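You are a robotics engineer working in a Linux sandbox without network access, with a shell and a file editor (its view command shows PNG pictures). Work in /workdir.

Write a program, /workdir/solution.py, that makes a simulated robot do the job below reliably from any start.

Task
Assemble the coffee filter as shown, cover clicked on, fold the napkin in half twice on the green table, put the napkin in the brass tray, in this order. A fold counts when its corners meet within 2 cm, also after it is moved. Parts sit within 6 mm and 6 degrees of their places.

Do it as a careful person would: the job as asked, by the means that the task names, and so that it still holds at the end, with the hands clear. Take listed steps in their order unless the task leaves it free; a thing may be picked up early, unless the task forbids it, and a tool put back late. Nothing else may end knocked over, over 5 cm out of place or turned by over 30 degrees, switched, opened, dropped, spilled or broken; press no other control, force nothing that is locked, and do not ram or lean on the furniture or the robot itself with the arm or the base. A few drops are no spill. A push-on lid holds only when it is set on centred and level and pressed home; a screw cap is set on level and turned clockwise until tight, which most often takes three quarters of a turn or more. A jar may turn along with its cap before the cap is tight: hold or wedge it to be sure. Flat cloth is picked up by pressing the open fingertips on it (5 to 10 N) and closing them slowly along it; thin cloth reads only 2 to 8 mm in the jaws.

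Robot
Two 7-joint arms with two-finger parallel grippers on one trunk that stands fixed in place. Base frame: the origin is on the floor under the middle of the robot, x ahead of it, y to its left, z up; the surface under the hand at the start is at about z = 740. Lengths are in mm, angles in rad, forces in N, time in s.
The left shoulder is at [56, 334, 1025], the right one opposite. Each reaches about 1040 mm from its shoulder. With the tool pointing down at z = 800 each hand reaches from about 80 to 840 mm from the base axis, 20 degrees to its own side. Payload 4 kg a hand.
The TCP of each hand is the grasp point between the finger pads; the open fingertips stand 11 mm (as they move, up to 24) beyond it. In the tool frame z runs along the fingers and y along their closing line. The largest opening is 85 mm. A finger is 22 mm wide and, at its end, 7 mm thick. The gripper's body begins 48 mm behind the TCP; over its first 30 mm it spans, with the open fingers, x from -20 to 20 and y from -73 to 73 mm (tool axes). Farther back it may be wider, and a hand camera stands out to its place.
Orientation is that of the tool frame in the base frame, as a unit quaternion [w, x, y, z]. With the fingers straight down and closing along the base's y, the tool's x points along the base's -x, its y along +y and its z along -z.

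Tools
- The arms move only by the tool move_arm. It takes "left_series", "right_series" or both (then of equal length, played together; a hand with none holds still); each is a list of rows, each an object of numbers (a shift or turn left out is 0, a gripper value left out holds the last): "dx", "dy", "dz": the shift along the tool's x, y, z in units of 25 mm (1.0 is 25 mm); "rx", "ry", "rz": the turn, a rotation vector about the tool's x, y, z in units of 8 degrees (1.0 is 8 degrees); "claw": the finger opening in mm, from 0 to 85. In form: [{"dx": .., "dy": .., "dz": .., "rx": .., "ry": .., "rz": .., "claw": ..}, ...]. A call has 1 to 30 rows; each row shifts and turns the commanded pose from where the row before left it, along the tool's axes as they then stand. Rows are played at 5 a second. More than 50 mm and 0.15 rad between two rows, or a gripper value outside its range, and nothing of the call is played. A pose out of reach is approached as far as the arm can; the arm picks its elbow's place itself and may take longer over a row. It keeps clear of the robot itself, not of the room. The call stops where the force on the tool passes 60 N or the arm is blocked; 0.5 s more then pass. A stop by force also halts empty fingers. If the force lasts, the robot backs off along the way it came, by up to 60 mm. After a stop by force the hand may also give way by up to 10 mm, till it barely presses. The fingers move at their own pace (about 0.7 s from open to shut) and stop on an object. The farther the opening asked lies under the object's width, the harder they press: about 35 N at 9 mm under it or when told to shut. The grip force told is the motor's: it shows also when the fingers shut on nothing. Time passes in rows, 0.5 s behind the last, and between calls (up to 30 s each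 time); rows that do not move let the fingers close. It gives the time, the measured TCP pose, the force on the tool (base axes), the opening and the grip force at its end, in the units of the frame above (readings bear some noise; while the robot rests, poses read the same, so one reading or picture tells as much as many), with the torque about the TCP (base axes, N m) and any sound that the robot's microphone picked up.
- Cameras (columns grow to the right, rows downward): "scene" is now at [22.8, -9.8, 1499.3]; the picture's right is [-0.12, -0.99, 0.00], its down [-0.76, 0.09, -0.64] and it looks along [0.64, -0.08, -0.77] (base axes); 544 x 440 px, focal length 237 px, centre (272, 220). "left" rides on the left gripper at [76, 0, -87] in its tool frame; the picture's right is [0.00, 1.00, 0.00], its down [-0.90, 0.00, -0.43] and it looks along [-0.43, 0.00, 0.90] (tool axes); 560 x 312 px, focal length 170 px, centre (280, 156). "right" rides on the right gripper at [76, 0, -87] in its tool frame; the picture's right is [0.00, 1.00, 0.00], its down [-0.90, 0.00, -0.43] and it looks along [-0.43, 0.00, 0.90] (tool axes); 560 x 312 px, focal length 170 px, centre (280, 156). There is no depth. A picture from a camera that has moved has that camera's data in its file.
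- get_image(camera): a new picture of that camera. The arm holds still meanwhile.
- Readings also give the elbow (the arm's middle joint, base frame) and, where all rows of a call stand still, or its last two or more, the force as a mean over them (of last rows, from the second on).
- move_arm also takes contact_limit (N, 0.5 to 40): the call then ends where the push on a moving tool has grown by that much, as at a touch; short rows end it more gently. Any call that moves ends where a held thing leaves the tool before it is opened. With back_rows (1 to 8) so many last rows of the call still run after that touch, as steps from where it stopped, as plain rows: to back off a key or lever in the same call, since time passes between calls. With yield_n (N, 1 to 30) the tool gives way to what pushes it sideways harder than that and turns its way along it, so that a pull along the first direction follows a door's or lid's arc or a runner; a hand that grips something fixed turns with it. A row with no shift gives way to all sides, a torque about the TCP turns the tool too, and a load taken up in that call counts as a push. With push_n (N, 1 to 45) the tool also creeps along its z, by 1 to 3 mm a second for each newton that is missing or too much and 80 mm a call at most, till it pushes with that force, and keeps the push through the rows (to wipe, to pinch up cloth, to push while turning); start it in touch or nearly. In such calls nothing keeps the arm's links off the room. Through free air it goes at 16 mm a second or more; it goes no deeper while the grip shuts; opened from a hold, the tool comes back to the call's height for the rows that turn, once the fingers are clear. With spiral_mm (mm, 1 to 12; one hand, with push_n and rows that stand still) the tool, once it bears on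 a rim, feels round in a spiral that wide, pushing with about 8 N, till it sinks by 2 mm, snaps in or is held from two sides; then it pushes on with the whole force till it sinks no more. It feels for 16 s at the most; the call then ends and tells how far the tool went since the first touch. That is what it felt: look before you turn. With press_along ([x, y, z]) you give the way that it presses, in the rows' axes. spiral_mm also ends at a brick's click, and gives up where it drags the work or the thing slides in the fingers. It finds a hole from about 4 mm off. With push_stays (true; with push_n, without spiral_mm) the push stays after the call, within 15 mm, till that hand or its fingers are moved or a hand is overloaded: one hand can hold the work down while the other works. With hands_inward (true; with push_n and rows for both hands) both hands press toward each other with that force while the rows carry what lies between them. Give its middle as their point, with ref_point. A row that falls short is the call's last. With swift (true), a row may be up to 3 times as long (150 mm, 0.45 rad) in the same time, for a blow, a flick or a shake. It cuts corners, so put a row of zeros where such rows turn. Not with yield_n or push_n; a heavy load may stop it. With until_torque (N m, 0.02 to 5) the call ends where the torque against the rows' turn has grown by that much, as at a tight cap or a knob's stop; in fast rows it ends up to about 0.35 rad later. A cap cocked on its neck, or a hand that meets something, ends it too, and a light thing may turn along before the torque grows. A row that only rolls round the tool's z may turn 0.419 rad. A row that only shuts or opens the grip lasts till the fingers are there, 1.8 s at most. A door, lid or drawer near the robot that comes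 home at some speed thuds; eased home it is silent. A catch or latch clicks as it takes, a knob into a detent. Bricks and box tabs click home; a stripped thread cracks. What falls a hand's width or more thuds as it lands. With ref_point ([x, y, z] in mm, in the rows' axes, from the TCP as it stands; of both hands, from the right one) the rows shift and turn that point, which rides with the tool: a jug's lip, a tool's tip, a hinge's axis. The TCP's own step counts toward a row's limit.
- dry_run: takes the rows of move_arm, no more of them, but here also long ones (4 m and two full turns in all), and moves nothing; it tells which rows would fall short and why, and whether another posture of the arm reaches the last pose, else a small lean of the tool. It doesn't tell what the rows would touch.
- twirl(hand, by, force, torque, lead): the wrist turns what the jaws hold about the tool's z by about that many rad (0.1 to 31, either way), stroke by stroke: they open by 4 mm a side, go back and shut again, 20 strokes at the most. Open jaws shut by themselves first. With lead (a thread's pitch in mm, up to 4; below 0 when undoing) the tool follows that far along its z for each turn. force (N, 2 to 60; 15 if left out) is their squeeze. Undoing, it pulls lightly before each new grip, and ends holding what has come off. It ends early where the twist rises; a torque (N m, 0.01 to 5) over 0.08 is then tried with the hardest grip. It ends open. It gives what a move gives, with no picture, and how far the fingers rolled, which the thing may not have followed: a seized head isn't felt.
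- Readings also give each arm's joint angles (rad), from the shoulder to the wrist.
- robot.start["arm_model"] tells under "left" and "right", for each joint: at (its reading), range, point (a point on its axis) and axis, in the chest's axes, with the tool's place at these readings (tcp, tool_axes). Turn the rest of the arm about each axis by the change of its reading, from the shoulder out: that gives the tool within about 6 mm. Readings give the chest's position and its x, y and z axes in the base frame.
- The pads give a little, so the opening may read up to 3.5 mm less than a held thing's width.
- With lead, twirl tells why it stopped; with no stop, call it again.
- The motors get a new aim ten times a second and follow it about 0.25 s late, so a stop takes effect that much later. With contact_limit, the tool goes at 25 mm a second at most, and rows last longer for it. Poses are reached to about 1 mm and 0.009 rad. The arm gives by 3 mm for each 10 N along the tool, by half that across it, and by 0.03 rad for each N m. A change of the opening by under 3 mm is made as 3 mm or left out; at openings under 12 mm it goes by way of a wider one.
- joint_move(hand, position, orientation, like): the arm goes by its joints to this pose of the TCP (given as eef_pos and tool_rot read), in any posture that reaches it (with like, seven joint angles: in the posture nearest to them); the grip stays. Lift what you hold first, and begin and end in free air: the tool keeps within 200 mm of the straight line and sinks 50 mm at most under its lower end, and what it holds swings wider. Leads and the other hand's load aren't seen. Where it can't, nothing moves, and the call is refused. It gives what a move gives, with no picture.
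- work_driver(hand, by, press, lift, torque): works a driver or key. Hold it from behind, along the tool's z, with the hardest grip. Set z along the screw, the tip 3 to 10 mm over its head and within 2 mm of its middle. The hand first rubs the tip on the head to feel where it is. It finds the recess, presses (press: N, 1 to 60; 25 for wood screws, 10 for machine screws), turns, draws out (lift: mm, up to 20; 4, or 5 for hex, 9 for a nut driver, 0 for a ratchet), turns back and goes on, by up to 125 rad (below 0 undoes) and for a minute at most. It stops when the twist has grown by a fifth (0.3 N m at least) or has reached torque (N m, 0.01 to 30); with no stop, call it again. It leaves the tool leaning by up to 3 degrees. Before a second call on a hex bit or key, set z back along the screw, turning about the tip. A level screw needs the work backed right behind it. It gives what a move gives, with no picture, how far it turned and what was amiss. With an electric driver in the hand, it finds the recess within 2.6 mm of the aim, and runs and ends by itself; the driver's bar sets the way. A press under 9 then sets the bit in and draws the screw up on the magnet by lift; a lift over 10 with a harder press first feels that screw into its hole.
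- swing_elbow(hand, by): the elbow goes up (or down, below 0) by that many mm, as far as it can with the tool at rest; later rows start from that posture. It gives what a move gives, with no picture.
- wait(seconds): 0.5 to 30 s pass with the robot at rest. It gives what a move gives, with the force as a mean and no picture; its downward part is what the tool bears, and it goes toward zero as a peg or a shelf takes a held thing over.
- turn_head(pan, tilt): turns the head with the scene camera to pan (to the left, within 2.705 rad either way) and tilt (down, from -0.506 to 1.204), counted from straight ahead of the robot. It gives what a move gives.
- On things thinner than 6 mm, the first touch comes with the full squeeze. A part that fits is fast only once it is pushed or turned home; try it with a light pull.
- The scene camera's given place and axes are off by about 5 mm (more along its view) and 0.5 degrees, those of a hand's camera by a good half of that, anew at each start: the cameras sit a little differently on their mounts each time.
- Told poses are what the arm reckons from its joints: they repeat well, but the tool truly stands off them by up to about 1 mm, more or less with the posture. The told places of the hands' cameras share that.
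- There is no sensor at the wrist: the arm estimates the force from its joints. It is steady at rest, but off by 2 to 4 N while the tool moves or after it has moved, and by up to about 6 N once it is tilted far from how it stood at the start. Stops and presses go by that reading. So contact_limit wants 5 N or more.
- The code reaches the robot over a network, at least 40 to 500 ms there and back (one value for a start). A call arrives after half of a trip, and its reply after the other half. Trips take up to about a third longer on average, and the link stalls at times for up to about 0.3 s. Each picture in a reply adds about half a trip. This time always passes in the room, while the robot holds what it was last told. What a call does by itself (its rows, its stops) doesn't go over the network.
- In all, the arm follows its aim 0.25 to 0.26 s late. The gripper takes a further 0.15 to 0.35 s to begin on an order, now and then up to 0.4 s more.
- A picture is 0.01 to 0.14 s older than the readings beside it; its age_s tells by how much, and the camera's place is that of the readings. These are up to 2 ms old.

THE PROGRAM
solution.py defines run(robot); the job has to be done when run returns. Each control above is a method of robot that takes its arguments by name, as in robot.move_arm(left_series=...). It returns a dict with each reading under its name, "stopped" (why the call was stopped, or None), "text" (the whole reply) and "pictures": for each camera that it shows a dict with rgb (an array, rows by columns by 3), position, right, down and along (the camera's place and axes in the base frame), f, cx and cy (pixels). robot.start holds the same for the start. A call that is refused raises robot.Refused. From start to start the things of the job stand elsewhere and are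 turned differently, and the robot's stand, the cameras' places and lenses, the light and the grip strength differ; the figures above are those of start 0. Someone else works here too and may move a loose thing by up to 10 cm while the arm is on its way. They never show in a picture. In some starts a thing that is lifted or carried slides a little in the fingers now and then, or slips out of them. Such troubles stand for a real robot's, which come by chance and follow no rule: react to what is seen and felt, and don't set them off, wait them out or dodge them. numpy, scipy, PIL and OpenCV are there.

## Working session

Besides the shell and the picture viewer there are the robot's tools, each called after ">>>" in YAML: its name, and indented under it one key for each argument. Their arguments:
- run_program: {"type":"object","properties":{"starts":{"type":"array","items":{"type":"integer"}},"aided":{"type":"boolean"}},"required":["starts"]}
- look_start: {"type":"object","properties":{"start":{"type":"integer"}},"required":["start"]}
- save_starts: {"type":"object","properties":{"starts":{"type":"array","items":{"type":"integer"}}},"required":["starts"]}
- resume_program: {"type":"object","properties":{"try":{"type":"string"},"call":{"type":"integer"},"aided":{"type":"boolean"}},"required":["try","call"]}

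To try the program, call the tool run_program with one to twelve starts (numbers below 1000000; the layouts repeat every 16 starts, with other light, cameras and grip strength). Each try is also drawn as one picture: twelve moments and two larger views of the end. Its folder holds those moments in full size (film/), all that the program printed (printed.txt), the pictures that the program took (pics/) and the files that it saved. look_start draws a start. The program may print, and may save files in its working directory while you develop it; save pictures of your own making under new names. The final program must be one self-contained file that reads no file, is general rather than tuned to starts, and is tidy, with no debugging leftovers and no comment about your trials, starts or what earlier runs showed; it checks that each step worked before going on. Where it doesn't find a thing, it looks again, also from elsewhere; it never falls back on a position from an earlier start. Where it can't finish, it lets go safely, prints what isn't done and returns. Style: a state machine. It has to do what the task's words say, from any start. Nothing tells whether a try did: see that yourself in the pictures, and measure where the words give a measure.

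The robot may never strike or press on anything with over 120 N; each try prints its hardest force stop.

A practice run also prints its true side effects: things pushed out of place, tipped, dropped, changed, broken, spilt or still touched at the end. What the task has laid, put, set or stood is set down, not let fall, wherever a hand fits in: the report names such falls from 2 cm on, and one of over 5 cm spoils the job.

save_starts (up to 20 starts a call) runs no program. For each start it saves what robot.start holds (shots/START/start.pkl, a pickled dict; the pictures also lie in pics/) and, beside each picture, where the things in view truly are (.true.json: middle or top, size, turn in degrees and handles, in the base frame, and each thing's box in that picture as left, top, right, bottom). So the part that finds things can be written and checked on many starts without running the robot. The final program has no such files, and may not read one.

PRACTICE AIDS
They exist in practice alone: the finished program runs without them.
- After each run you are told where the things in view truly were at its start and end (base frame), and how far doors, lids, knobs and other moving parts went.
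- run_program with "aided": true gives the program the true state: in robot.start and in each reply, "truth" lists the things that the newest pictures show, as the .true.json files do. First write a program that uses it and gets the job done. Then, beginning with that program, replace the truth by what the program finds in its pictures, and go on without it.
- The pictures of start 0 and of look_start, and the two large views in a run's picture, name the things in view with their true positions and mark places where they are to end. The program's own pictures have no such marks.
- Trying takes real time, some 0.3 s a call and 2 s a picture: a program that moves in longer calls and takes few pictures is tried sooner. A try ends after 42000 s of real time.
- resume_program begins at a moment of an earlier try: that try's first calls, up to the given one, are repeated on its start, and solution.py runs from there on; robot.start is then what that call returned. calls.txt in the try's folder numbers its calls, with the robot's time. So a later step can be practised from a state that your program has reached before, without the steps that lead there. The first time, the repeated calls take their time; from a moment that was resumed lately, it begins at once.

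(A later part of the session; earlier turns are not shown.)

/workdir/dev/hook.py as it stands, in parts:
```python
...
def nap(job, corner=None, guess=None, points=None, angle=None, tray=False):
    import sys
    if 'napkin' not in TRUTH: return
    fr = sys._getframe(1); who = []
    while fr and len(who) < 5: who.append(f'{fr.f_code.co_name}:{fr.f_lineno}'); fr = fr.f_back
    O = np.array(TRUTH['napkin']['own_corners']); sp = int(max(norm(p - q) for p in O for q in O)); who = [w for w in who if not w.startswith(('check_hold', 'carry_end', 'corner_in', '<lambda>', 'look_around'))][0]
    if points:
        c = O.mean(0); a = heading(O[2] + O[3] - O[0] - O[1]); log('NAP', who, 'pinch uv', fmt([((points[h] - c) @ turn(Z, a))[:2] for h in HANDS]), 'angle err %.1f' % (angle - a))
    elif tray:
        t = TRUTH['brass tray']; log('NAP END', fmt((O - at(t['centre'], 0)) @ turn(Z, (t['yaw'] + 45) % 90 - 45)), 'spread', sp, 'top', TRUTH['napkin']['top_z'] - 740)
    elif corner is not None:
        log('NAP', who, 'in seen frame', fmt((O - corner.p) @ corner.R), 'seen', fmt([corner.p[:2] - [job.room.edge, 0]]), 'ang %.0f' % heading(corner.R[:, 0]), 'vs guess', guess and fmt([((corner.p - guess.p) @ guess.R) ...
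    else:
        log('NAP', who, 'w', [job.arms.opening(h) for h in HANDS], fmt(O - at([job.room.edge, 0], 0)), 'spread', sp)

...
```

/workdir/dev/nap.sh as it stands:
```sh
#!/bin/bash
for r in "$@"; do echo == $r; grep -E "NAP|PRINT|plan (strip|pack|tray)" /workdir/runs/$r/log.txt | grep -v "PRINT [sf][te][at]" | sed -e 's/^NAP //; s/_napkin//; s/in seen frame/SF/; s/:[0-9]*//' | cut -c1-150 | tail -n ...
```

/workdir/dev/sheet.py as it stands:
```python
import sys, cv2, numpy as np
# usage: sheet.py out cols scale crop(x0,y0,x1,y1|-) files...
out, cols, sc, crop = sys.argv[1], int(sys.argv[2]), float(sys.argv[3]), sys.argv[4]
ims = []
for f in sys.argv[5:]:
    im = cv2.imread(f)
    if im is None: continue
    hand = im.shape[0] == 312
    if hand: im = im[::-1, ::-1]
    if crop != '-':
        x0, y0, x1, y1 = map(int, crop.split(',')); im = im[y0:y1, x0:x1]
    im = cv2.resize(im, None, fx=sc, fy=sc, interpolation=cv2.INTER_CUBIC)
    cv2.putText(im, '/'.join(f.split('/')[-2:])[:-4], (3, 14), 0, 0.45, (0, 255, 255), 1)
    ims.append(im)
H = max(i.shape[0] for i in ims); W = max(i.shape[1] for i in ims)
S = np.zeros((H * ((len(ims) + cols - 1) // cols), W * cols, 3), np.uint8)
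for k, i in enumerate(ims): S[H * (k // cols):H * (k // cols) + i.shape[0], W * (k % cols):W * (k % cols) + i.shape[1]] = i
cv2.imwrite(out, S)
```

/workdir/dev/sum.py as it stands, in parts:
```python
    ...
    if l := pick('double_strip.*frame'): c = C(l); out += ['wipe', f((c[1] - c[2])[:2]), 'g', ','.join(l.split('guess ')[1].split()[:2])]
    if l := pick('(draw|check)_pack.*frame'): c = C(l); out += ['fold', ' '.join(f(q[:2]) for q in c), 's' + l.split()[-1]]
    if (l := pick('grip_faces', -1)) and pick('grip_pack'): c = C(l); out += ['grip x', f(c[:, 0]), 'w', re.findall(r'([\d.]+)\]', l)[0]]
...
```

>>> run_program:
  starts: [18,23,24,29,30,31,100,101,104,109,112,114]
  aided: true

```text
start 18: the program ran to its end; ended at 355 s after 207 calls; force stops 0; side effects: none; picture: runs/068_start18/film.png
truly, at the start (base frame, mm): drip saucer middle [510.0, 274.0, 746.0], turned -9.0 degrees; filter pot middle [613.0, 517.0, 770.0], turned 45.0 degrees; coffee chamber middle [335.0, 543.0, 773.0], turned -177.0 degrees; plunger middle [393.0, 302.0, 756.0], turned -38.0 degrees; filter cover middle [289.0, 309.0, 752.0], turned 14.0 degrees; napkin middle [460.0, 23.0, 740.0], its own corners [[280.0, 197.0, 741.0], [289.0, -147.0, 741.0], [631.0, -145.0, 741.0], [622.0, 198.0, 741.0]], 100% lying open; green table top [562.0, 50.0, 740.0], turned -90.0 degrees; tray top [393.0, -332.0, 744.0], turned -97.0 degrees; leaflet middle [785.0, 298.0, 873.0], turned -91.0 degrees
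truly, at the end (base frame, mm): drip saucer middle [511.0, 274.0, 746.0], turned -9.0 degrees; filter pot middle [511.0, 275.0, 773.0], turned 15.0 degrees; coffee chamber middle [511.0, 275.0, 828.0], turned -171.0 degrees; filter cover middle [511.0, 275.0, 865.0], turned 14.0 degrees; napkin middle [394.0, -350.0, 750.0], its own corners [[300.0, -420.0, 746.0], [305.0, -415.0, 745.0], [298.0, -409.0, 745.0], [300.0, -410.0, 746.0]], 26% lying open; green table top [562.0, 50.0, 740.0], turned -90.0 degrees; tray top [393.0, -332.0, 744.0], turned -97.0 degrees; brass tray middle [393.0, -332.0, 751.0], turned -97.0 degrees; cooling bowl middle [720.0, -320.0, 759.0], turned 90.0 degrees
stack_part: it slipped from the fingers
fetch_part: it slipped from the fingers
fetch_part: the plunger is not where it was
The filter is assembled, and the napkin lies folded in the tray.

start 23: the program ran to its end; ended at 292 s after 163 calls; force stops 0; side effects: none; picture: runs/068_start23/film.png
truly, at the start (base frame, mm): drip saucer middle [467.0, 344.0, 746.0], turned -108.0 degrees; filter pot middle [318.0, 387.0, 770.0], turned 122.0 degrees; coffee chamber middle [621.0, 333.0, 773.0], turned -146.0 degrees; plunger middle [429.0, 522.0, 756.0], turned 36.0 degrees; filter cover middle [625.0, 448.0, 752.0], turned 146.0 degrees; napkin middle [457.0, 80.0, 740.0], its own corners [[304.0, 277.0, 741.0], [264.0, -64.0, 741.0], [602.0, -110.0, 741.0], [642.0, 231.0, 741.0]], 100% lying open; green table top [612.0, 100.0, 740.0], turned -90.0 degrees; tray top [561.0, -249.0, 744.0], turned -92.0 degrees
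truly, at the end (base frame, mm): drip saucer middle [467.0, 344.0, 746.0], turned -108.0 degrees; filter pot middle [468.0, 343.0, 773.0], turned 122.0 degrees; coffee chamber middle [468.0, 343.0, 828.0], turned -148.0 degrees; filter cover middle [468.0, 343.0, 865.0], turned 146.0 degrees; napkin middle [566.0, -259.0, 754.0], its own corners [[494.0, -344.0, 746.0], [483.0, -325.0, 745.0], [493.0, -336.0, 745.0], [493.0, -335.0, 746.0]], 25% lying open; green table top [612.0, 100.0, 740.0], turned -90.0 degrees; tray top [561.0, -249.0, 744.0], turned -92.0 degrees; brass tray middle [561.0, -249.0, 751.0], turned -92.0 degrees
The filter is assembled, and the napkin lies folded in the tray.

start 24: the program ran to its end; ended at 314 s after 185 calls; force stops 0; side effects: none; picture: runs/068_start24/film.png
truly, at the start (base frame, mm): drip saucer middle [408.0, 538.0, 746.0], turned 16.0 degrees; filter pot middle [551.0, 476.0, 770.0], turned -14.0 degrees; coffee chamber middle [522.0, 564.0, 773.0], turned -9.0 degrees; plunger middle [649.0, 348.0, 756.0], turned 141.0 degrees; filter cover middle [500.0, 387.0, 752.0], turned -179.0 degrees; napkin middle [522.0, 90.0, 740.0], its own corners [[325.0, 243.0, 741.0], [370.0, -97.0, 741.0], [710.0, -58.0, 741.0], [664.0, 282.0, 741.0]], 100% lying open; green table top [662.0, 100.0, 740.0], turned -90.0 degrees; tray top [510.0, -293.0, 744.0], turned -114.0 degrees; leaflet middle [847.0, 449.0, 873.0], turned -94.0 degrees; brass tray middle [510.0, -293.0, 751.0], turned -114.0 degrees
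truly, at the end (base frame, mm): drip saucer middle [408.0, 538.0, 746.0], turned 16.0 degrees; filter pot middle [409.0, 540.0, 773.0], turned 68.0 degrees; coffee chamber middle [408.0, 540.0, 828.0], turned -12.0 degrees; filter cover middle [408.0, 540.0, 865.0], turned -179.0 degrees; napkin middle [516.0, -311.0, 748.0], its own corners [[403.0, -345.0, 748.0], [410.0, -351.0, 745.0], [409.0, -344.0, 746.0], [411.0, -343.0, 747.0]], 27% lying open; green table top [662.0, 100.0, 740.0], turned -90.0 degrees; tray top [510.0, -293.0, 744.0], turned -114.0 degrees; brass tray middle [510.0, -293.0, 751.0], turned -114.0 degrees
stack_part: it slipped from the fingers
fetch_part: the chamber is not in the fingers
The filter is assembled, and the napkin lies folded in the tray.

start 29: the program ran to its end; ended at 367 s after 191 calls; force stops 0; side effects: none; picture: runs/068_start29/film.png
truly, at the start (base frame, mm): drip saucer middle [486.0, 215.0, 746.0], turned 154.0 degrees; filter pot middle [757.0, 227.0, 770.0], turned -60.0 degrees; coffee chamber middle [591.0, 443.0, 773.0], turned 85.0 degrees; plunger middle [632.0, 279.0, 756.0], turned -2.0 degrees; filter cover middle [461.0, 332.0, 752.0], turned 127.0 degrees; napkin middle [643.0, -52.0, 740.0], its own corners [[472.0, 131.0, 741.0], [464.0, -212.0, 741.0], [805.0, -227.0, 741.0], [814.0, 116.0, 741.0]], 100% lying open; green table top [712.0, -50.0, 740.0], turned -90.0 degrees; tray top [605.0, -447.0, 744.0], turned -120.0 degrees
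truly, at the end (base frame, mm): drip saucer middle [486.0, 215.0, 746.0], turned 154.0 degrees; filter pot middle [488.0, 217.0, 773.0], turned -60.0 degrees; coffee chamber middle [489.0, 217.0, 828.0], turned 76.0 degrees; filter cover middle [489.0, 217.0, 865.0], turned 127.0 degrees; napkin middle [594.0, -451.0, 753.0], its own corners [[564.0, -337.0, 747.0], [575.0, -347.0, 744.0], [578.0, -344.0, 745.0], [573.0, -343.0, 746.0]], 26% lying open; green table top [712.0, -50.0, 740.0], turned -90.0 degrees; tray top [605.0, -447.0, 744.0], turned -120.0 degrees; brass tray middle [605.0, -447.0, 751.0], turned -120.0 degrees
fetch_part: the chamber is not in the fingers
The filter is assembled, and the napkin lies folded in the tray.

start 30: the program ran to its end; ended at 271 s after 160 calls; force stops 0; side effects: none; picture: runs/068_start30/film.png
truly, at the start (base frame, mm): drip saucer middle [498.0, 566.0, 746.0], turned -20.0 degrees; filter pot middle [649.0, 536.0, 770.0], turned -34.0 degrees; coffee chamber middle [653.0, 400.0, 773.0], turned -68.0 degrees; plunger middle [473.0, 330.0, 756.0], turned -6.0 degrees; filter cover middle [564.0, 337.0, 752.0], turned 101.0 degrees; napkin middle [554.0, 88.0, 740.0], its own corners [[378.0, 266.0, 741.0], [379.0, -78.0, 741.0], [721.0, -84.0, 741.0], [720.0, 260.0, 741.0]], 100% lying open; green table top [712.0, 100.0, 740.0], turned -90.0 degrees; tray top [654.0, -289.0, 744.0], turned -104.0 degrees
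truly, at the end (base frame, mm): drip saucer middle [499.0, 566.0, 746.0], turned -20.0 degrees; filter pot middle [501.0, 568.0, 773.0], turned -34.0 degrees; coffee chamber middle [501.0, 569.0, 828.0], turned -68.0 degrees; filter cover middle [501.0, 569.0, 865.0], turned 101.0 degrees; napkin middle [649.0, -296.0, 748.0], its own corners [[585.0, -197.0, 747.0], [581.0, -204.0, 745.0], [587.0, -203.0, 746.0], [592.0, -201.0, 746.0]], 27% lying open; green table top [712.0, 100.0, 740.0], turned -90.0 degrees; tray top [654.0, -289.0, 744.0], turned -104.0 degrees; brass tray middle [654.0, -289.0, 751.0], turned -104.0 degrees
The filter is assembled, and the napkin lies folded in the tray.

start 31: the program ran to its end; ended at 333 s after 164 calls; force stops 0; side effects: none; picture: runs/068_start31/film.png
truly, at the start (base frame, mm): drip saucer middle [699.0, 339.0, 746.0], turned 49.0 degrees; filter pot middle [578.0, 455.0, 770.0], turned 122.0 degrees; coffee chamber middle [642.0, 574.0, 773.0], turned -42.0 degrees; plunger middle [560.0, 369.0, 756.0], turned -124.0 degrees; filter cover middle [530.0, 604.0, 752.0], turned -88.0 degrees; napkin middle [609.0, 79.0, 740.0], its own corners [[432.0, 255.0, 741.0], [436.0, -88.0, 741.0], [777.0, -91.0, 741.0], [774.0, 252.0, 741.0]], 100% lying open; green table top [712.0, 100.0, 740.0], turned -90.0 degrees; tray top [555.0, -271.0, 744.0], turned -100.0 degrees; brass tray middle [555.0, -271.0, 751.0], turned -100.0 degrees
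truly, at the end (base frame, mm): drip saucer middle [699.0, 339.0, 746.0], turned 49.0 degrees; filter pot middle [702.0, 339.0, 773.0], turned 122.0 degrees; coffee chamber middle [702.0, 339.0, 828.0], turned -42.0 degrees; filter cover middle [702.0, 339.0, 865.0], turned -88.0 degrees; napkin middle [559.0, -278.0, 752.0], its own corners [[463.0, -345.0, 746.0], [462.0, -329.0, 745.0], [463.0, -332.0, 745.0], [465.0, -334.0, 746.0]], 25% lying open; green table top [712.0, 100.0, 740.0], turned -90.0 degrees; tray top [555.0, -271.0, 744.0], turned -100.0 degrees; brass tray middle [555.0, -271.0, 751.0], turned -100.0 degrees
The filter is assembled, and the napkin lies folded in the tray.

start 100: the program ran to its end; ended at 303 s after 164 calls; force stops 0; side effects: none; picture: runs/068_start100/film.png
truly, at the start (base frame, mm): drip saucer middle [728.0, 240.0, 746.0], turned 15.0 degrees; filter pot middle [697.0, 350.0, 770.0], turned 158.0 degrees; coffee chamber middle [605.0, 407.0, 773.0], turned -55.0 degrees; plunger middle [426.0, 239.0, 756.0], turned 177.0 degrees; filter cover middle [528.0, 292.0, 752.0], turned -119.0 degrees; napkin middle [609.0, -9.0, 740.0], its own corners [[456.0, 189.0, 741.0], [415.0, -152.0, 741.0], [754.0, -199.0, 741.0], [794.0, 141.0, 741.0]], 100% lying open; green table top [712.0, 0.0, 740.0], turned -90.0 degrees; tray top [607.0, -335.0, 744.0], turned -88.0 degrees; brass tray middle [607.0, -335.0, 751.0], turned -88.0 degrees; leaflet middle [914.0, 213.0, 873.0], turned -94.0 degrees; coffee beaker middle [880.0, -250.0, 775.0], turned 90.0 degrees
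truly, at the end (base frame, mm): drip saucer middle [728.0, 240.0, 746.0], turned 15.0 degrees; filter pot middle [702.0, 408.0, 767.0], turned 91.0 degrees; coffee chamber middle [617.0, 407.0, 773.0], turned -56.0 degrees; plunger middle [426.0, 239.0, 756.0], turned 177.0 degrees; filter cover middle [528.0, 292.0, 752.0], turned -119.0 degrees; napkin middle [609.0, -9.0, 740.0], its own corners [[456.0, 189.0, 741.0], [415.0, -152.0, 741.0], [754.0, -199.0, 741.0], [794.0, 141.0, 741.0]], 100% lying open; green table top [712.0, 0.0, 740.0], turned -90.0 degrees; tray top [607.0, -335.0, 744.0], turned -88.0 degrees; brass tray middle [607.0, -335.0, 751.0], turned -88.0 degrees
stand_up: the hand met something at the pot
stand_up: there is no room to stand the pot up
stand_up: there is no room to stand the pot up
stand_up: there is no room to stand the pot up
stand_up: there is no room to stand the pot up
stand_up: there is no room to stand the pot up
stand_up: there is no room to stand the pot up
stand_up: there is no room to stand the pot up
Not done: the pot is not in its place; the chamber is not in its place; the plunger is not in its place; the cover is not in its place; the cover is not clicked on; the napkin has 0 of its 2 folds; the napkin is not seen lying folded in the tray

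start 101: the program ran to its end; ended at 218 s after 122 calls; force stops 0; side effects: none; picture: runs/068_start101/film.png
truly, at the start (base frame, mm): drip saucer middle [714.0, 286.0, 746.0], turned -125.0 degrees; filter pot middle [552.0, 267.0, 770.0], turned -129.0 degrees; coffee chamber middle [763.0, 390.0, 773.0], turned 90.0 degrees; plunger middle [546.0, 520.0, 756.0], turned 163.0 degrees; filter cover middle [564.0, 377.0, 752.0], turned -5.0 degrees; napkin middle [679.0, -11.0, 740.0], its own corners [[493.0, 156.0, 741.0], [515.0, -187.0, 741.0], [856.0, -172.0, 741.0], [834.0, 171.0, 744.0]], 100% lying open; green table top [762.0, 0.0, 740.0], turned -90.0 degrees; tray top [686.0, -400.0, 744.0], turned -76.0 degrees
truly, at the end (base frame, mm): drip saucer middle [714.0, 286.0, 746.0], turned -125.0 degrees; filter pot middle [715.0, 289.0, 773.0], turned -51.0 degrees; coffee chamber middle [772.0, 395.0, 773.0], turned 96.0 degrees; plunger middle [546.0, 520.0, 756.0], turned 163.0 degrees; filter cover middle [564.0, 377.0, 752.0], turned -5.0 degrees; napkin middle [679.0, -11.0, 740.0], its own corners [[493.0, 156.0, 741.0], [515.0, -187.0, 741.0], [856.0, -172.0, 741.0], [834.0, 171.0, 744.0]], 100% lying open; green table top [762.0, 0.0, 740.0], turned -90.0 degrees; tray top [686.0, -400.0, 744.0], turned -76.0 degrees; brass tray middle [686.0, -400.0, 751.0], turned -76.0 degrees
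fetch_part: the pot is not in the fingers
fetch_part: it slipped from the fingers
take_stock: a pose is out of reach
take_stock: a pose is out of reach
take_stock: a pose is out of reach
take_stock: a pose is out of reach
take_stock: a pose is out of reach
take_stock: a pose is out of reach
take_stock: a pose is out of reach
Not done: the chamber is not in its place; the plunger is not in its place; the cover is not in its place; the cover is not clicked on; the napkin has 0 of its 2 folds; the napkin is not seen lying folded in the tray

start 104: the program ran to its end; ended at 298 s after 169 calls; force stops 0; side effects: none; picture: runs/068_start104/film.png
truly, at the start (base frame, mm): drip saucer middle [408.0, 537.0, 746.0], turned 16.0 degrees; filter pot middle [551.0, 475.0, 770.0], turned -14.0 degrees; coffee chamber middle [522.0, 564.0, 773.0], turned -9.0 degrees; plunger middle [649.0, 348.0, 756.0], turned 141.0 degrees; filter cover middle [500.0, 387.0, 752.0], turned -179.0 degrees; napkin middle [522.0, 89.0, 740.0], its own corners [[325.0, 243.0, 741.0], [370.0, -97.0, 741.0], [710.0, -59.0, 741.0], [664.0, 282.0, 741.0]], 100% lying open; green table top [662.0, 100.0, 740.0], turned -90.0 degrees; tray top [510.0, -294.0, 744.0], turned -114.0 degrees; leaflet middle [847.0, 448.0, 873.0], turned -94.0 degrees
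truly, at the end (base frame, mm): drip saucer middle [408.0, 537.0, 746.0], turned 16.0 degrees; filter pot middle [589.0, 499.0, 767.0], turned 168.0 degrees; coffee chamber middle [518.0, 567.0, 773.0], turned -11.0 degrees; plunger middle [649.0, 348.0, 756.0], turned 141.0 degrees; filter cover middle [500.0, 387.0, 752.0], turned -179.0 degrees; napkin middle [522.0, 89.0, 740.0], its own corners [[325.0, 243.0, 741.0], [370.0, -97.0, 741.0], [710.0, -59.0, 741.0], [664.0, 282.0, 741.0]], 100% lying open; green table top [662.0, 100.0, 740.0], turned -90.0 degrees; tray top [510.0, -294.0, 744.0], turned -114.0 degrees; brass tray middle [510.0, -294.0, 751.0], turned -114.0 degrees
stand_up: the hand met something at the pot
stand_up: the hand met something at the pot
stand_up: the hand met something at the pot
stand_up: the hand met something at the pot
stand_up: the hand met something at the pot
stand_up: the hand met something at the pot
stand_up: the hand met something at the pot
Not done: the pot is not in its place; the chamber is not in its place; the plunger is not in its place; the cover is not in its place; the cover is not clicked on; the napkin has 0 of its 2 folds; the napkin is not seen lying folded in the tray

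start 109: the program ran to its end; ended at 691 s after 288 calls; force stops 0; side effects: none; picture: runs/068_start109/film.png
truly, at the start (base frame, mm): drip saucer middle [486.0, 215.0, 746.0], turned 154.0 degrees; filter pot middle [757.0, 227.0, 770.0], turned -60.0 degrees; coffee chamber middle [591.0, 443.0, 773.0], turned 85.0 degrees; plunger middle [632.0, 279.0, 756.0], turned -2.0 degrees; filter cover middle [461.0, 332.0, 752.0], turned 127.0 degrees; napkin middle [643.0, -52.0, 740.0], its own corners [[472.0, 131.0, 741.0], [464.0, -212.0, 741.0], [805.0, -227.0, 741.0], [814.0, 116.0, 741.0]], 100% lying open; green table top [712.0, -50.0, 740.0], turned -90.0 degrees; tray top [605.0, -447.0, 744.0], turned -120.0 degrees
truly, at the end (base frame, mm): drip saucer middle [486.0, 215.0, 746.0], turned 154.0 degrees; filter pot middle [488.0, 213.0, 773.0], turned -63.0 degrees; coffee chamber middle [594.0, 436.0, 767.0], turned 12.0 degrees; plunger middle [632.0, 279.0, 756.0], turned -2.0 degrees; filter cover middle [461.0, 332.0, 752.0], turned 127.0 degrees; napkin middle [643.0, -52.0, 740.0], its own corners [[472.0, 131.0, 741.0], [464.0, -212.0, 741.0], [805.0, -227.0, 741.0], [814.0, 116.0, 741.0]], 100% lying open; green table top [712.0, -50.0, 740.0], turned -90.0 degrees; tray top [605.0, -447.0, 744.0], turned -120.0 degrees; brass tray middle [605.0, -447.0, 751.0], turned -120.0 degrees
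stand_up: there is no room to stand the pot up
fetch_part: the arm was stopped
stand_up: the arm was stopped
stand_up: the arm was stopped
take_stock: the arm was stopped
stand_up: the arm was stopped
stand_up: the arm was stopped
stand_up: the arm was stopped
stand_up: the arm was stopped
take_stock: the arm was stopped
stand_up: the arm was stopped
Not done: the chamber is not in its place; the plunger is not in its place; the cover is not in its place; the cover is not clicked on; the napkin has 0 of its 2 folds; the napkin is not seen lying folded in the tray

start 112: the program ran to its end; ended at 321 s after 172 calls; force stops 0; side effects: none; picture: runs/068_start112/film.png
truly, at the start (base frame, mm): drip saucer middle [560.0, 142.0, 746.0], turned -93.0 degrees; filter pot middle [783.0, 162.0, 770.0], turned 178.0 degrees; coffee chamber middle [506.0, 314.0, 773.0], turned 84.0 degrees; plunger middle [662.0, 160.0, 756.0], turned -167.0 degrees; filter cover middle [600.0, 378.0, 752.0], turned -34.0 degrees; napkin middle [642.0, -96.0, 740.0], its own corners [[468.0, 84.0, 741.0], [465.0, -259.0, 741.0], [807.0, -269.0, 741.0], [810.0, 75.0, 741.0]], 100% lying open; green table top [712.0, -100.0, 740.0], turned -90.0 degrees; tray top [635.0, -484.0, 744.0], turned -67.0 degrees
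truly, at the end (base frame, mm): drip saucer middle [560.0, 142.0, 746.0], turned -93.0 degrees; filter pot middle [563.0, 142.0, 773.0], turned -132.0 degrees; coffee chamber middle [563.0, 142.0, 828.0], turned 81.0 degrees; plunger middle [662.0, 160.0, 756.0], turned -167.0 degrees; filter cover middle [600.0, 378.0, 752.0], turned -34.0 degrees; napkin middle [642.0, -96.0, 740.0], its own corners [[468.0, 84.0, 741.0], [465.0, -259.0, 741.0], [807.0, -269.0, 741.0], [810.0, 75.0, 741.0]], 100% lying open; green table top [712.0, -100.0, 740.0], turned -90.0 degrees; tray top [635.0, -484.0, 744.0], turned -67.0 degrees; brass tray middle [635.0, -484.0, 751.0], turned -67.0 degrees; leaflet middle [941.0, 150.0, 873.0], turned -88.0 degrees
stand_up: the hand met something at the pot
fetch_part: the pot is not in the fingers
fetch_part: the arm was stopped
CRASH RuntimeError: experiment over

start 114: the program ran to its end; ended at 405 s after 183 calls; force stops 0; side effects: none; picture: runs/068_start114/film.png
truly, at the start (base frame, mm): drip saucer middle [510.0, 274.0, 746.0], turned -9.0 degrees; filter pot middle [613.0, 517.0, 770.0], turned 45.0 degrees; coffee chamber middle [335.0, 543.0, 773.0], turned -177.0 degrees; plunger middle [393.0, 302.0, 756.0], turned -38.0 degrees; filter cover middle [289.0, 309.0, 752.0], turned 14.0 degrees; napkin middle [460.0, 23.0, 740.0], its own corners [[280.0, 197.0, 741.0], [289.0, -147.0, 741.0], [631.0, -145.0, 741.0], [622.0, 198.0, 741.0]], 100% lying open; green table top [562.0, 50.0, 740.0], turned -90.0 degrees; tray top [393.0, -332.0, 744.0], turned -97.0 degrees; leaflet middle [785.0, 298.0, 873.0], turned -91.0 degrees; brass tray middle [393.0, -332.0, 751.0], turned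 -97.0 degrees
truly, at the end (base frame, mm): drip saucer middle [510.0, 274.0, 746.0], turned -9.0 degrees; filter pot middle [510.0, 275.0, 773.0], turned 53.0 degrees; coffee chamber middle [510.0, 275.0, 828.0], turned -87.0 degrees; plunger middle [393.0, 302.0, 756.0], turned -38.0 degrees; filter cover middle [289.0, 309.0, 752.0], turned 14.0 degrees; napkin middle [460.0, 23.0, 740.0], its own corners [[280.0, 197.0, 741.0], [289.0, -147.0, 741.0], [631.0, -145.0, 741.0], [622.0, 198.0, 741.0]], 100% lying open; green table top [562.0, 50.0, 740.0], turned -90.0 degrees; tray top [393.0, -332.0, 744.0], turned -97.0 degrees; brass tray middle [393.0, -332.0, 751.0], turned -97.0 degrees; leaflet middle [785.0, 298.0, 873.0], turned -91.0 degrees; cooling bowl middle [720.0, -320.0, 759.0], turned 90.0 degrees
fetch_part: the pot is not in the fingers
stand_up: it slipped from the fingers
CRASH RuntimeError: experiment over
```

```bash
cd /workdir; sed -i "s/'(draw|check)_pack.\*frame'/'draw_pack.*frame'/" dev/sum.py; python dev/sum.py 068 | head -6; for s in 18 23 24 29 30 31; do echo == $s; grep -E "^edge|NAP (draw|END)|plan tray|at edge|^final" runs/068_start$s/log.txt | sed 's/NAP //; s/in seen frame/SF/' | cut -c1-130 | paste -sd' ' ; done
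```

```text
18 A -7,-3 B -6,-2 z -5 grip x -13,-12 w 1.6 hang 33,-3,3 at 2,41,-328 wipe 5,-1 g -2,0 fold 5,-3 8,3 2,4 5,4 s8 grip x -22,-18,-24,-22 w 2.8 END -81,-92 s11 !The filter is assembled, and the n
23 A -6,-2 B -6,-3 z -5 grip x -13,-13 w 1.6 hang 0,4,1 at 37,33,-327 wipe 3,1 g -3,-5 fold 3,-3 6,3 1,4 4,3 s7 grip x -23,-18,-22,-21 w 2.8 END -67,-88 s21 !The filter is assembled, and the n
24 A -9,-6 B -6,-1 z -4 grip x -14,-10 w 2.0 hang 15,1,4 at 16,32,-327 wipe 4,-2 g -3,-5 fold 2,2 12,2 7,2 8,7 s10 grip x -22,-11,-16,-16 w 2.7 END -71,-89 s9 !The filter is assembled, and the n
29 A -6,-7 B -5,-4 z -8 grip x -10,-10 w 2.0 hang 0,-2,1 at 38,29,-329 wipe 3,1 g -5,-13 fold 1,-2 6,9 3,10 0,8 s12 grip x -26,-17,-20,-23 w 4.0 END -80,74 s15 !The filter is assembled, and the n
30 A -7,-6 B -5,-2 z -3 grip x -19,-15 w 2.1 hang 9,0,5 at 18,28,-328 wipe 5,-2 g -6,-4 fold 2,4 17,4 11,6 7,10 s14 grip x -22,-6,-12,-17 w 2.8 END -86,68 s11 !The filter is assembled, and the n
31 A -6,-8 B -4,-2 z -4 grip x -17,-14 w 1.6 hang 15,0,2 at 17,47,-325 wipe 3,-2 g -7,16 fold 2,-1 3,7 0,9 2,8 s11 grip x -24,-21,-24,-23 w 2.9 END -79,-79 s16 !The filter is assembled, and the n
== 18
edge 208.77555766501075 209.5 at edge 0.0 draw_pack:1621 SF 5 -3 7 | 8 3 1 | 2 4 2 | 5 4 3 seen 18 82 ang -12 vs guess -1 1 spread 8 at edge 0.0 plan tray (0, 0, 0, (45, 45)) END -82 -99 6 | -77 -93 5 | -85 -88 5 | -83 -89 6 spread 11 top 29.0 final [ 10.31774997 -20.09754178   0.        ] [182.47935486 179.06851196] [-0.9945219   0.10452846  0.        ]
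== 23
edge 259.5234119222145 259.5 at edge 0.0 draw_pack:1621 SF 3 -3 4 | 6 3 1 | 1 4 1 | 4 3 3 seen 12 91 ang -13 vs guess -1 0 spread 7 at edge 0.0 plan tray (20, 0, 0, (35, 45)) END -64 -97 6 | -75 -79 5 | -65 -89 5 | -65 -88 6 spread 21 top 31.0 final [ 10.22423883 -13.34763387   0.        ] [176.00003052 182.        ] [0. 0. 0.]
== 24
edge 308.76842750594096 309.5 at edge 0.0 draw_pack:1621 SF 2 2 6 | 12 2 1 | 7 2 1 | 8 7 5 seen 9 127 ang -16 vs guess -4 0 spread 10 at edge 0.0 plan tray (0, 0, 0, (45, 45)) END -77 -91 8 | -68 -94 5 | -72 -88 6 | -70 -86 7 spread 9 top 29.0 final [ 32.45442062 -14.64626937   0.        ] [204.82382202 173.51885986] [-0.91354546  0.40673664  0.        ]
== 29
edge 356.0131545222252 359.5 at edge 0.0 draw_pack:1621 SF 1 -2 2 | 6 9 1 | 3 10 2 | 0 8 2 seen 5 -65 ang -13 vs guess 2 -7 spread 12 at edge 0.0 plan tray (30, -90, 0, (45, 45)) END -91 75 7 | -76 72 4 | -75 76 5 | -80 74 6 spread 15 top 30.0 final [13.43544035 -7.7807794   0.        ] [202.20422363 180.13198853] [0. 0. 0.]
== 30
edge 360.05800425912236 359.5 at edge 0.0 draw_pack:1621 SF 2 4 2 | 17 4 1 | 11 6 1 | 7 10 2 seen 2 153 ang -17 vs guess -9 -1 spread 14 at edge 0.0 plan tray (30, -90, 0, (45, 45)) END -89 73 7 | -91 65 5 | -86 67 6 | -81 70 6 spread 11 top 29.0 final [  7.47181069 -10.80821704   0.        ] [187.11485291 180.06399536] [0. 0. 0.]
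== 31
edge 360.07435975086224 359.5 at edge 0.0 draw_pack:1621 SF 2 -1 6 | 3 7 1 | 0 9 1 | 2 8 4 seen 24 160 ang -9 vs guess -1 -4 spread 11 at edge 0.0 plan tray (0, 0, 0, (45, 45)) END -78 -89 6 | -82 -73 5 | -80 -76 5 | -78 -78 6 spread 16 top 29.0 final [ 7.83046754 -1.59844193  0.        ] [179.13291931 171.66908264] [0. 0. 0.]
```

```bash
cd /workdir && dev/nap.sh 068_start23; python dev/sheet.py /tmp/s.png 3 0.8 - runs/068_start23/film/1*.png 2>&1 | tail -1; ls runs/068_start23 | tail -32 | paste -sd' '
```

```text
== 068_start23
pinch pinch uv -1 142 | 1 -155 angle err -0.5
pinch w [2.0, 2.0] 68 276 1 | 25 -66 1 | 321 -108 1 | 361 234 1 spread 459
pinch w [2.0, 2.0] 85 275 1 | 37 -66 1 | 305 -107 1 | 346 235 1 spread 440
plan strip 44.74274232579333
lay_strip w [2.0, 2.0] -25 255 -35 | -20 -88 -39 | -18 -97 -38 | -19 246 -34 spread 352
lay_strip w [2.0, 2.0] 2 253 2 | 3 -91 2 | 5 -98 1 | 4 245 1 spread 351
turn_strip SF -2 -3 -5 | 341 19 2 | 347 22 1 | 4 -1 -5 seen -28 146 ang -35 vs guess 0 -1 spread 350
grip_faces w [2.0, 1.6] -13 142 27 | 261 -32 2 | 267 -34 1 | -13 146 22 spread 333
grip_strip w [2.0, 1.6] 0 134 90 | 256 -29 2 | 262 -31 1 | 0 137 86 spread 322
plan pack 19.186036044380252
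double_strip w [2.0, 1.6] -65 86 355 | -52 127 26 | -55 122 25 | -69 89 352 spread 332
double_strip w [2.0, 1.6] -66 85 250 | -34 125 -79 | -34 121 -80 | -71 88 247 spread 333
double_strip w [2.0, 1.6] 212 18 130 | 8 100 1 | 5 101 2 | 210 22 126 spread 257
double_strip SF 226 6 130 | 6 4 1 | 3 3 2 | 223 9 126 seen 1 99 ang -23 vs guess -3 -5 spread 257
double_strip w [2.0, 1.6] 113 76 132 | 20 92 1 | 16 93 2 | 111 80 128 spread 163
double_strip SF 101 13 132 | 7 3 1 | 3 2 2 | 98 17 128 seen 13 91 ang -16 vs guess 4 -3 spread 162
double_strip w [2.0, 1.6] 56 87 70 | 20 92 1 | 16 93 2 | 56 91 66 spread 79
double_strip SF 43 7 70 | 7 3 1 | 2 3 2 | 41 11 66 seen 13 91 ang -15 vs guess -4 -1 spread 79
double_strip w [2.0, 1.6] 24 96 28 | 19 93 1 | 15 94 2 | 24 99 24 spread 27
draw_pack SF 3 -3 4 | 6 3 1 | 1 4 1 | 4 3 3 seen 12 91 ang -13 vs guess -1 0 spread 7
grip_faces w [85.2, 2.8] -23 51 29 | -18 58 19 | -22 58 20 | -21 57 21 spread 13
grip_pack w [85.2, 2.8] 98 125 286 | 103 132 277 | 99 132 278 | 100 131 279 spread 12
plan tray (20, 0, 0, (35, 45))
carry_pack w [85.2, 2.8] 410 -164 290 | 414 -158 280 | 410 -159 281 | 411 -159 282 spread 12
carry_pack w [85.2, 2.8] 232 -336 54 | 236 -328 44 | 232 -329 46 | 233 -330 47 spread 13
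END -64 -97 6 | -75 -79 5 | -65 -89 5 | -65 -88 6 spread 21 top 31.0
PRINT The filter is assembled, and the napkin lies folded in the tray.
p103.png p119.pkl p119.png p125.pkl p125.png p129.pkl p129.png p131.pkl p131.png p133.pkl p133.png p142.pkl p142.png p154.pkl p154.png p157.pkl p157.png p163.pkl p163.png pics printed.txt solution.py state_012_take_stock.txt state_095_find_napkin.txt state_099_pinch_napkin.txt state_106_lay_strip.txt state_110_turn_strip.txt state_119_grip_strip.txt state_125_double_strip.txt state_139_draw_pack.txt state_147_grip_pack.txt state_155_carry_pack.txt
```

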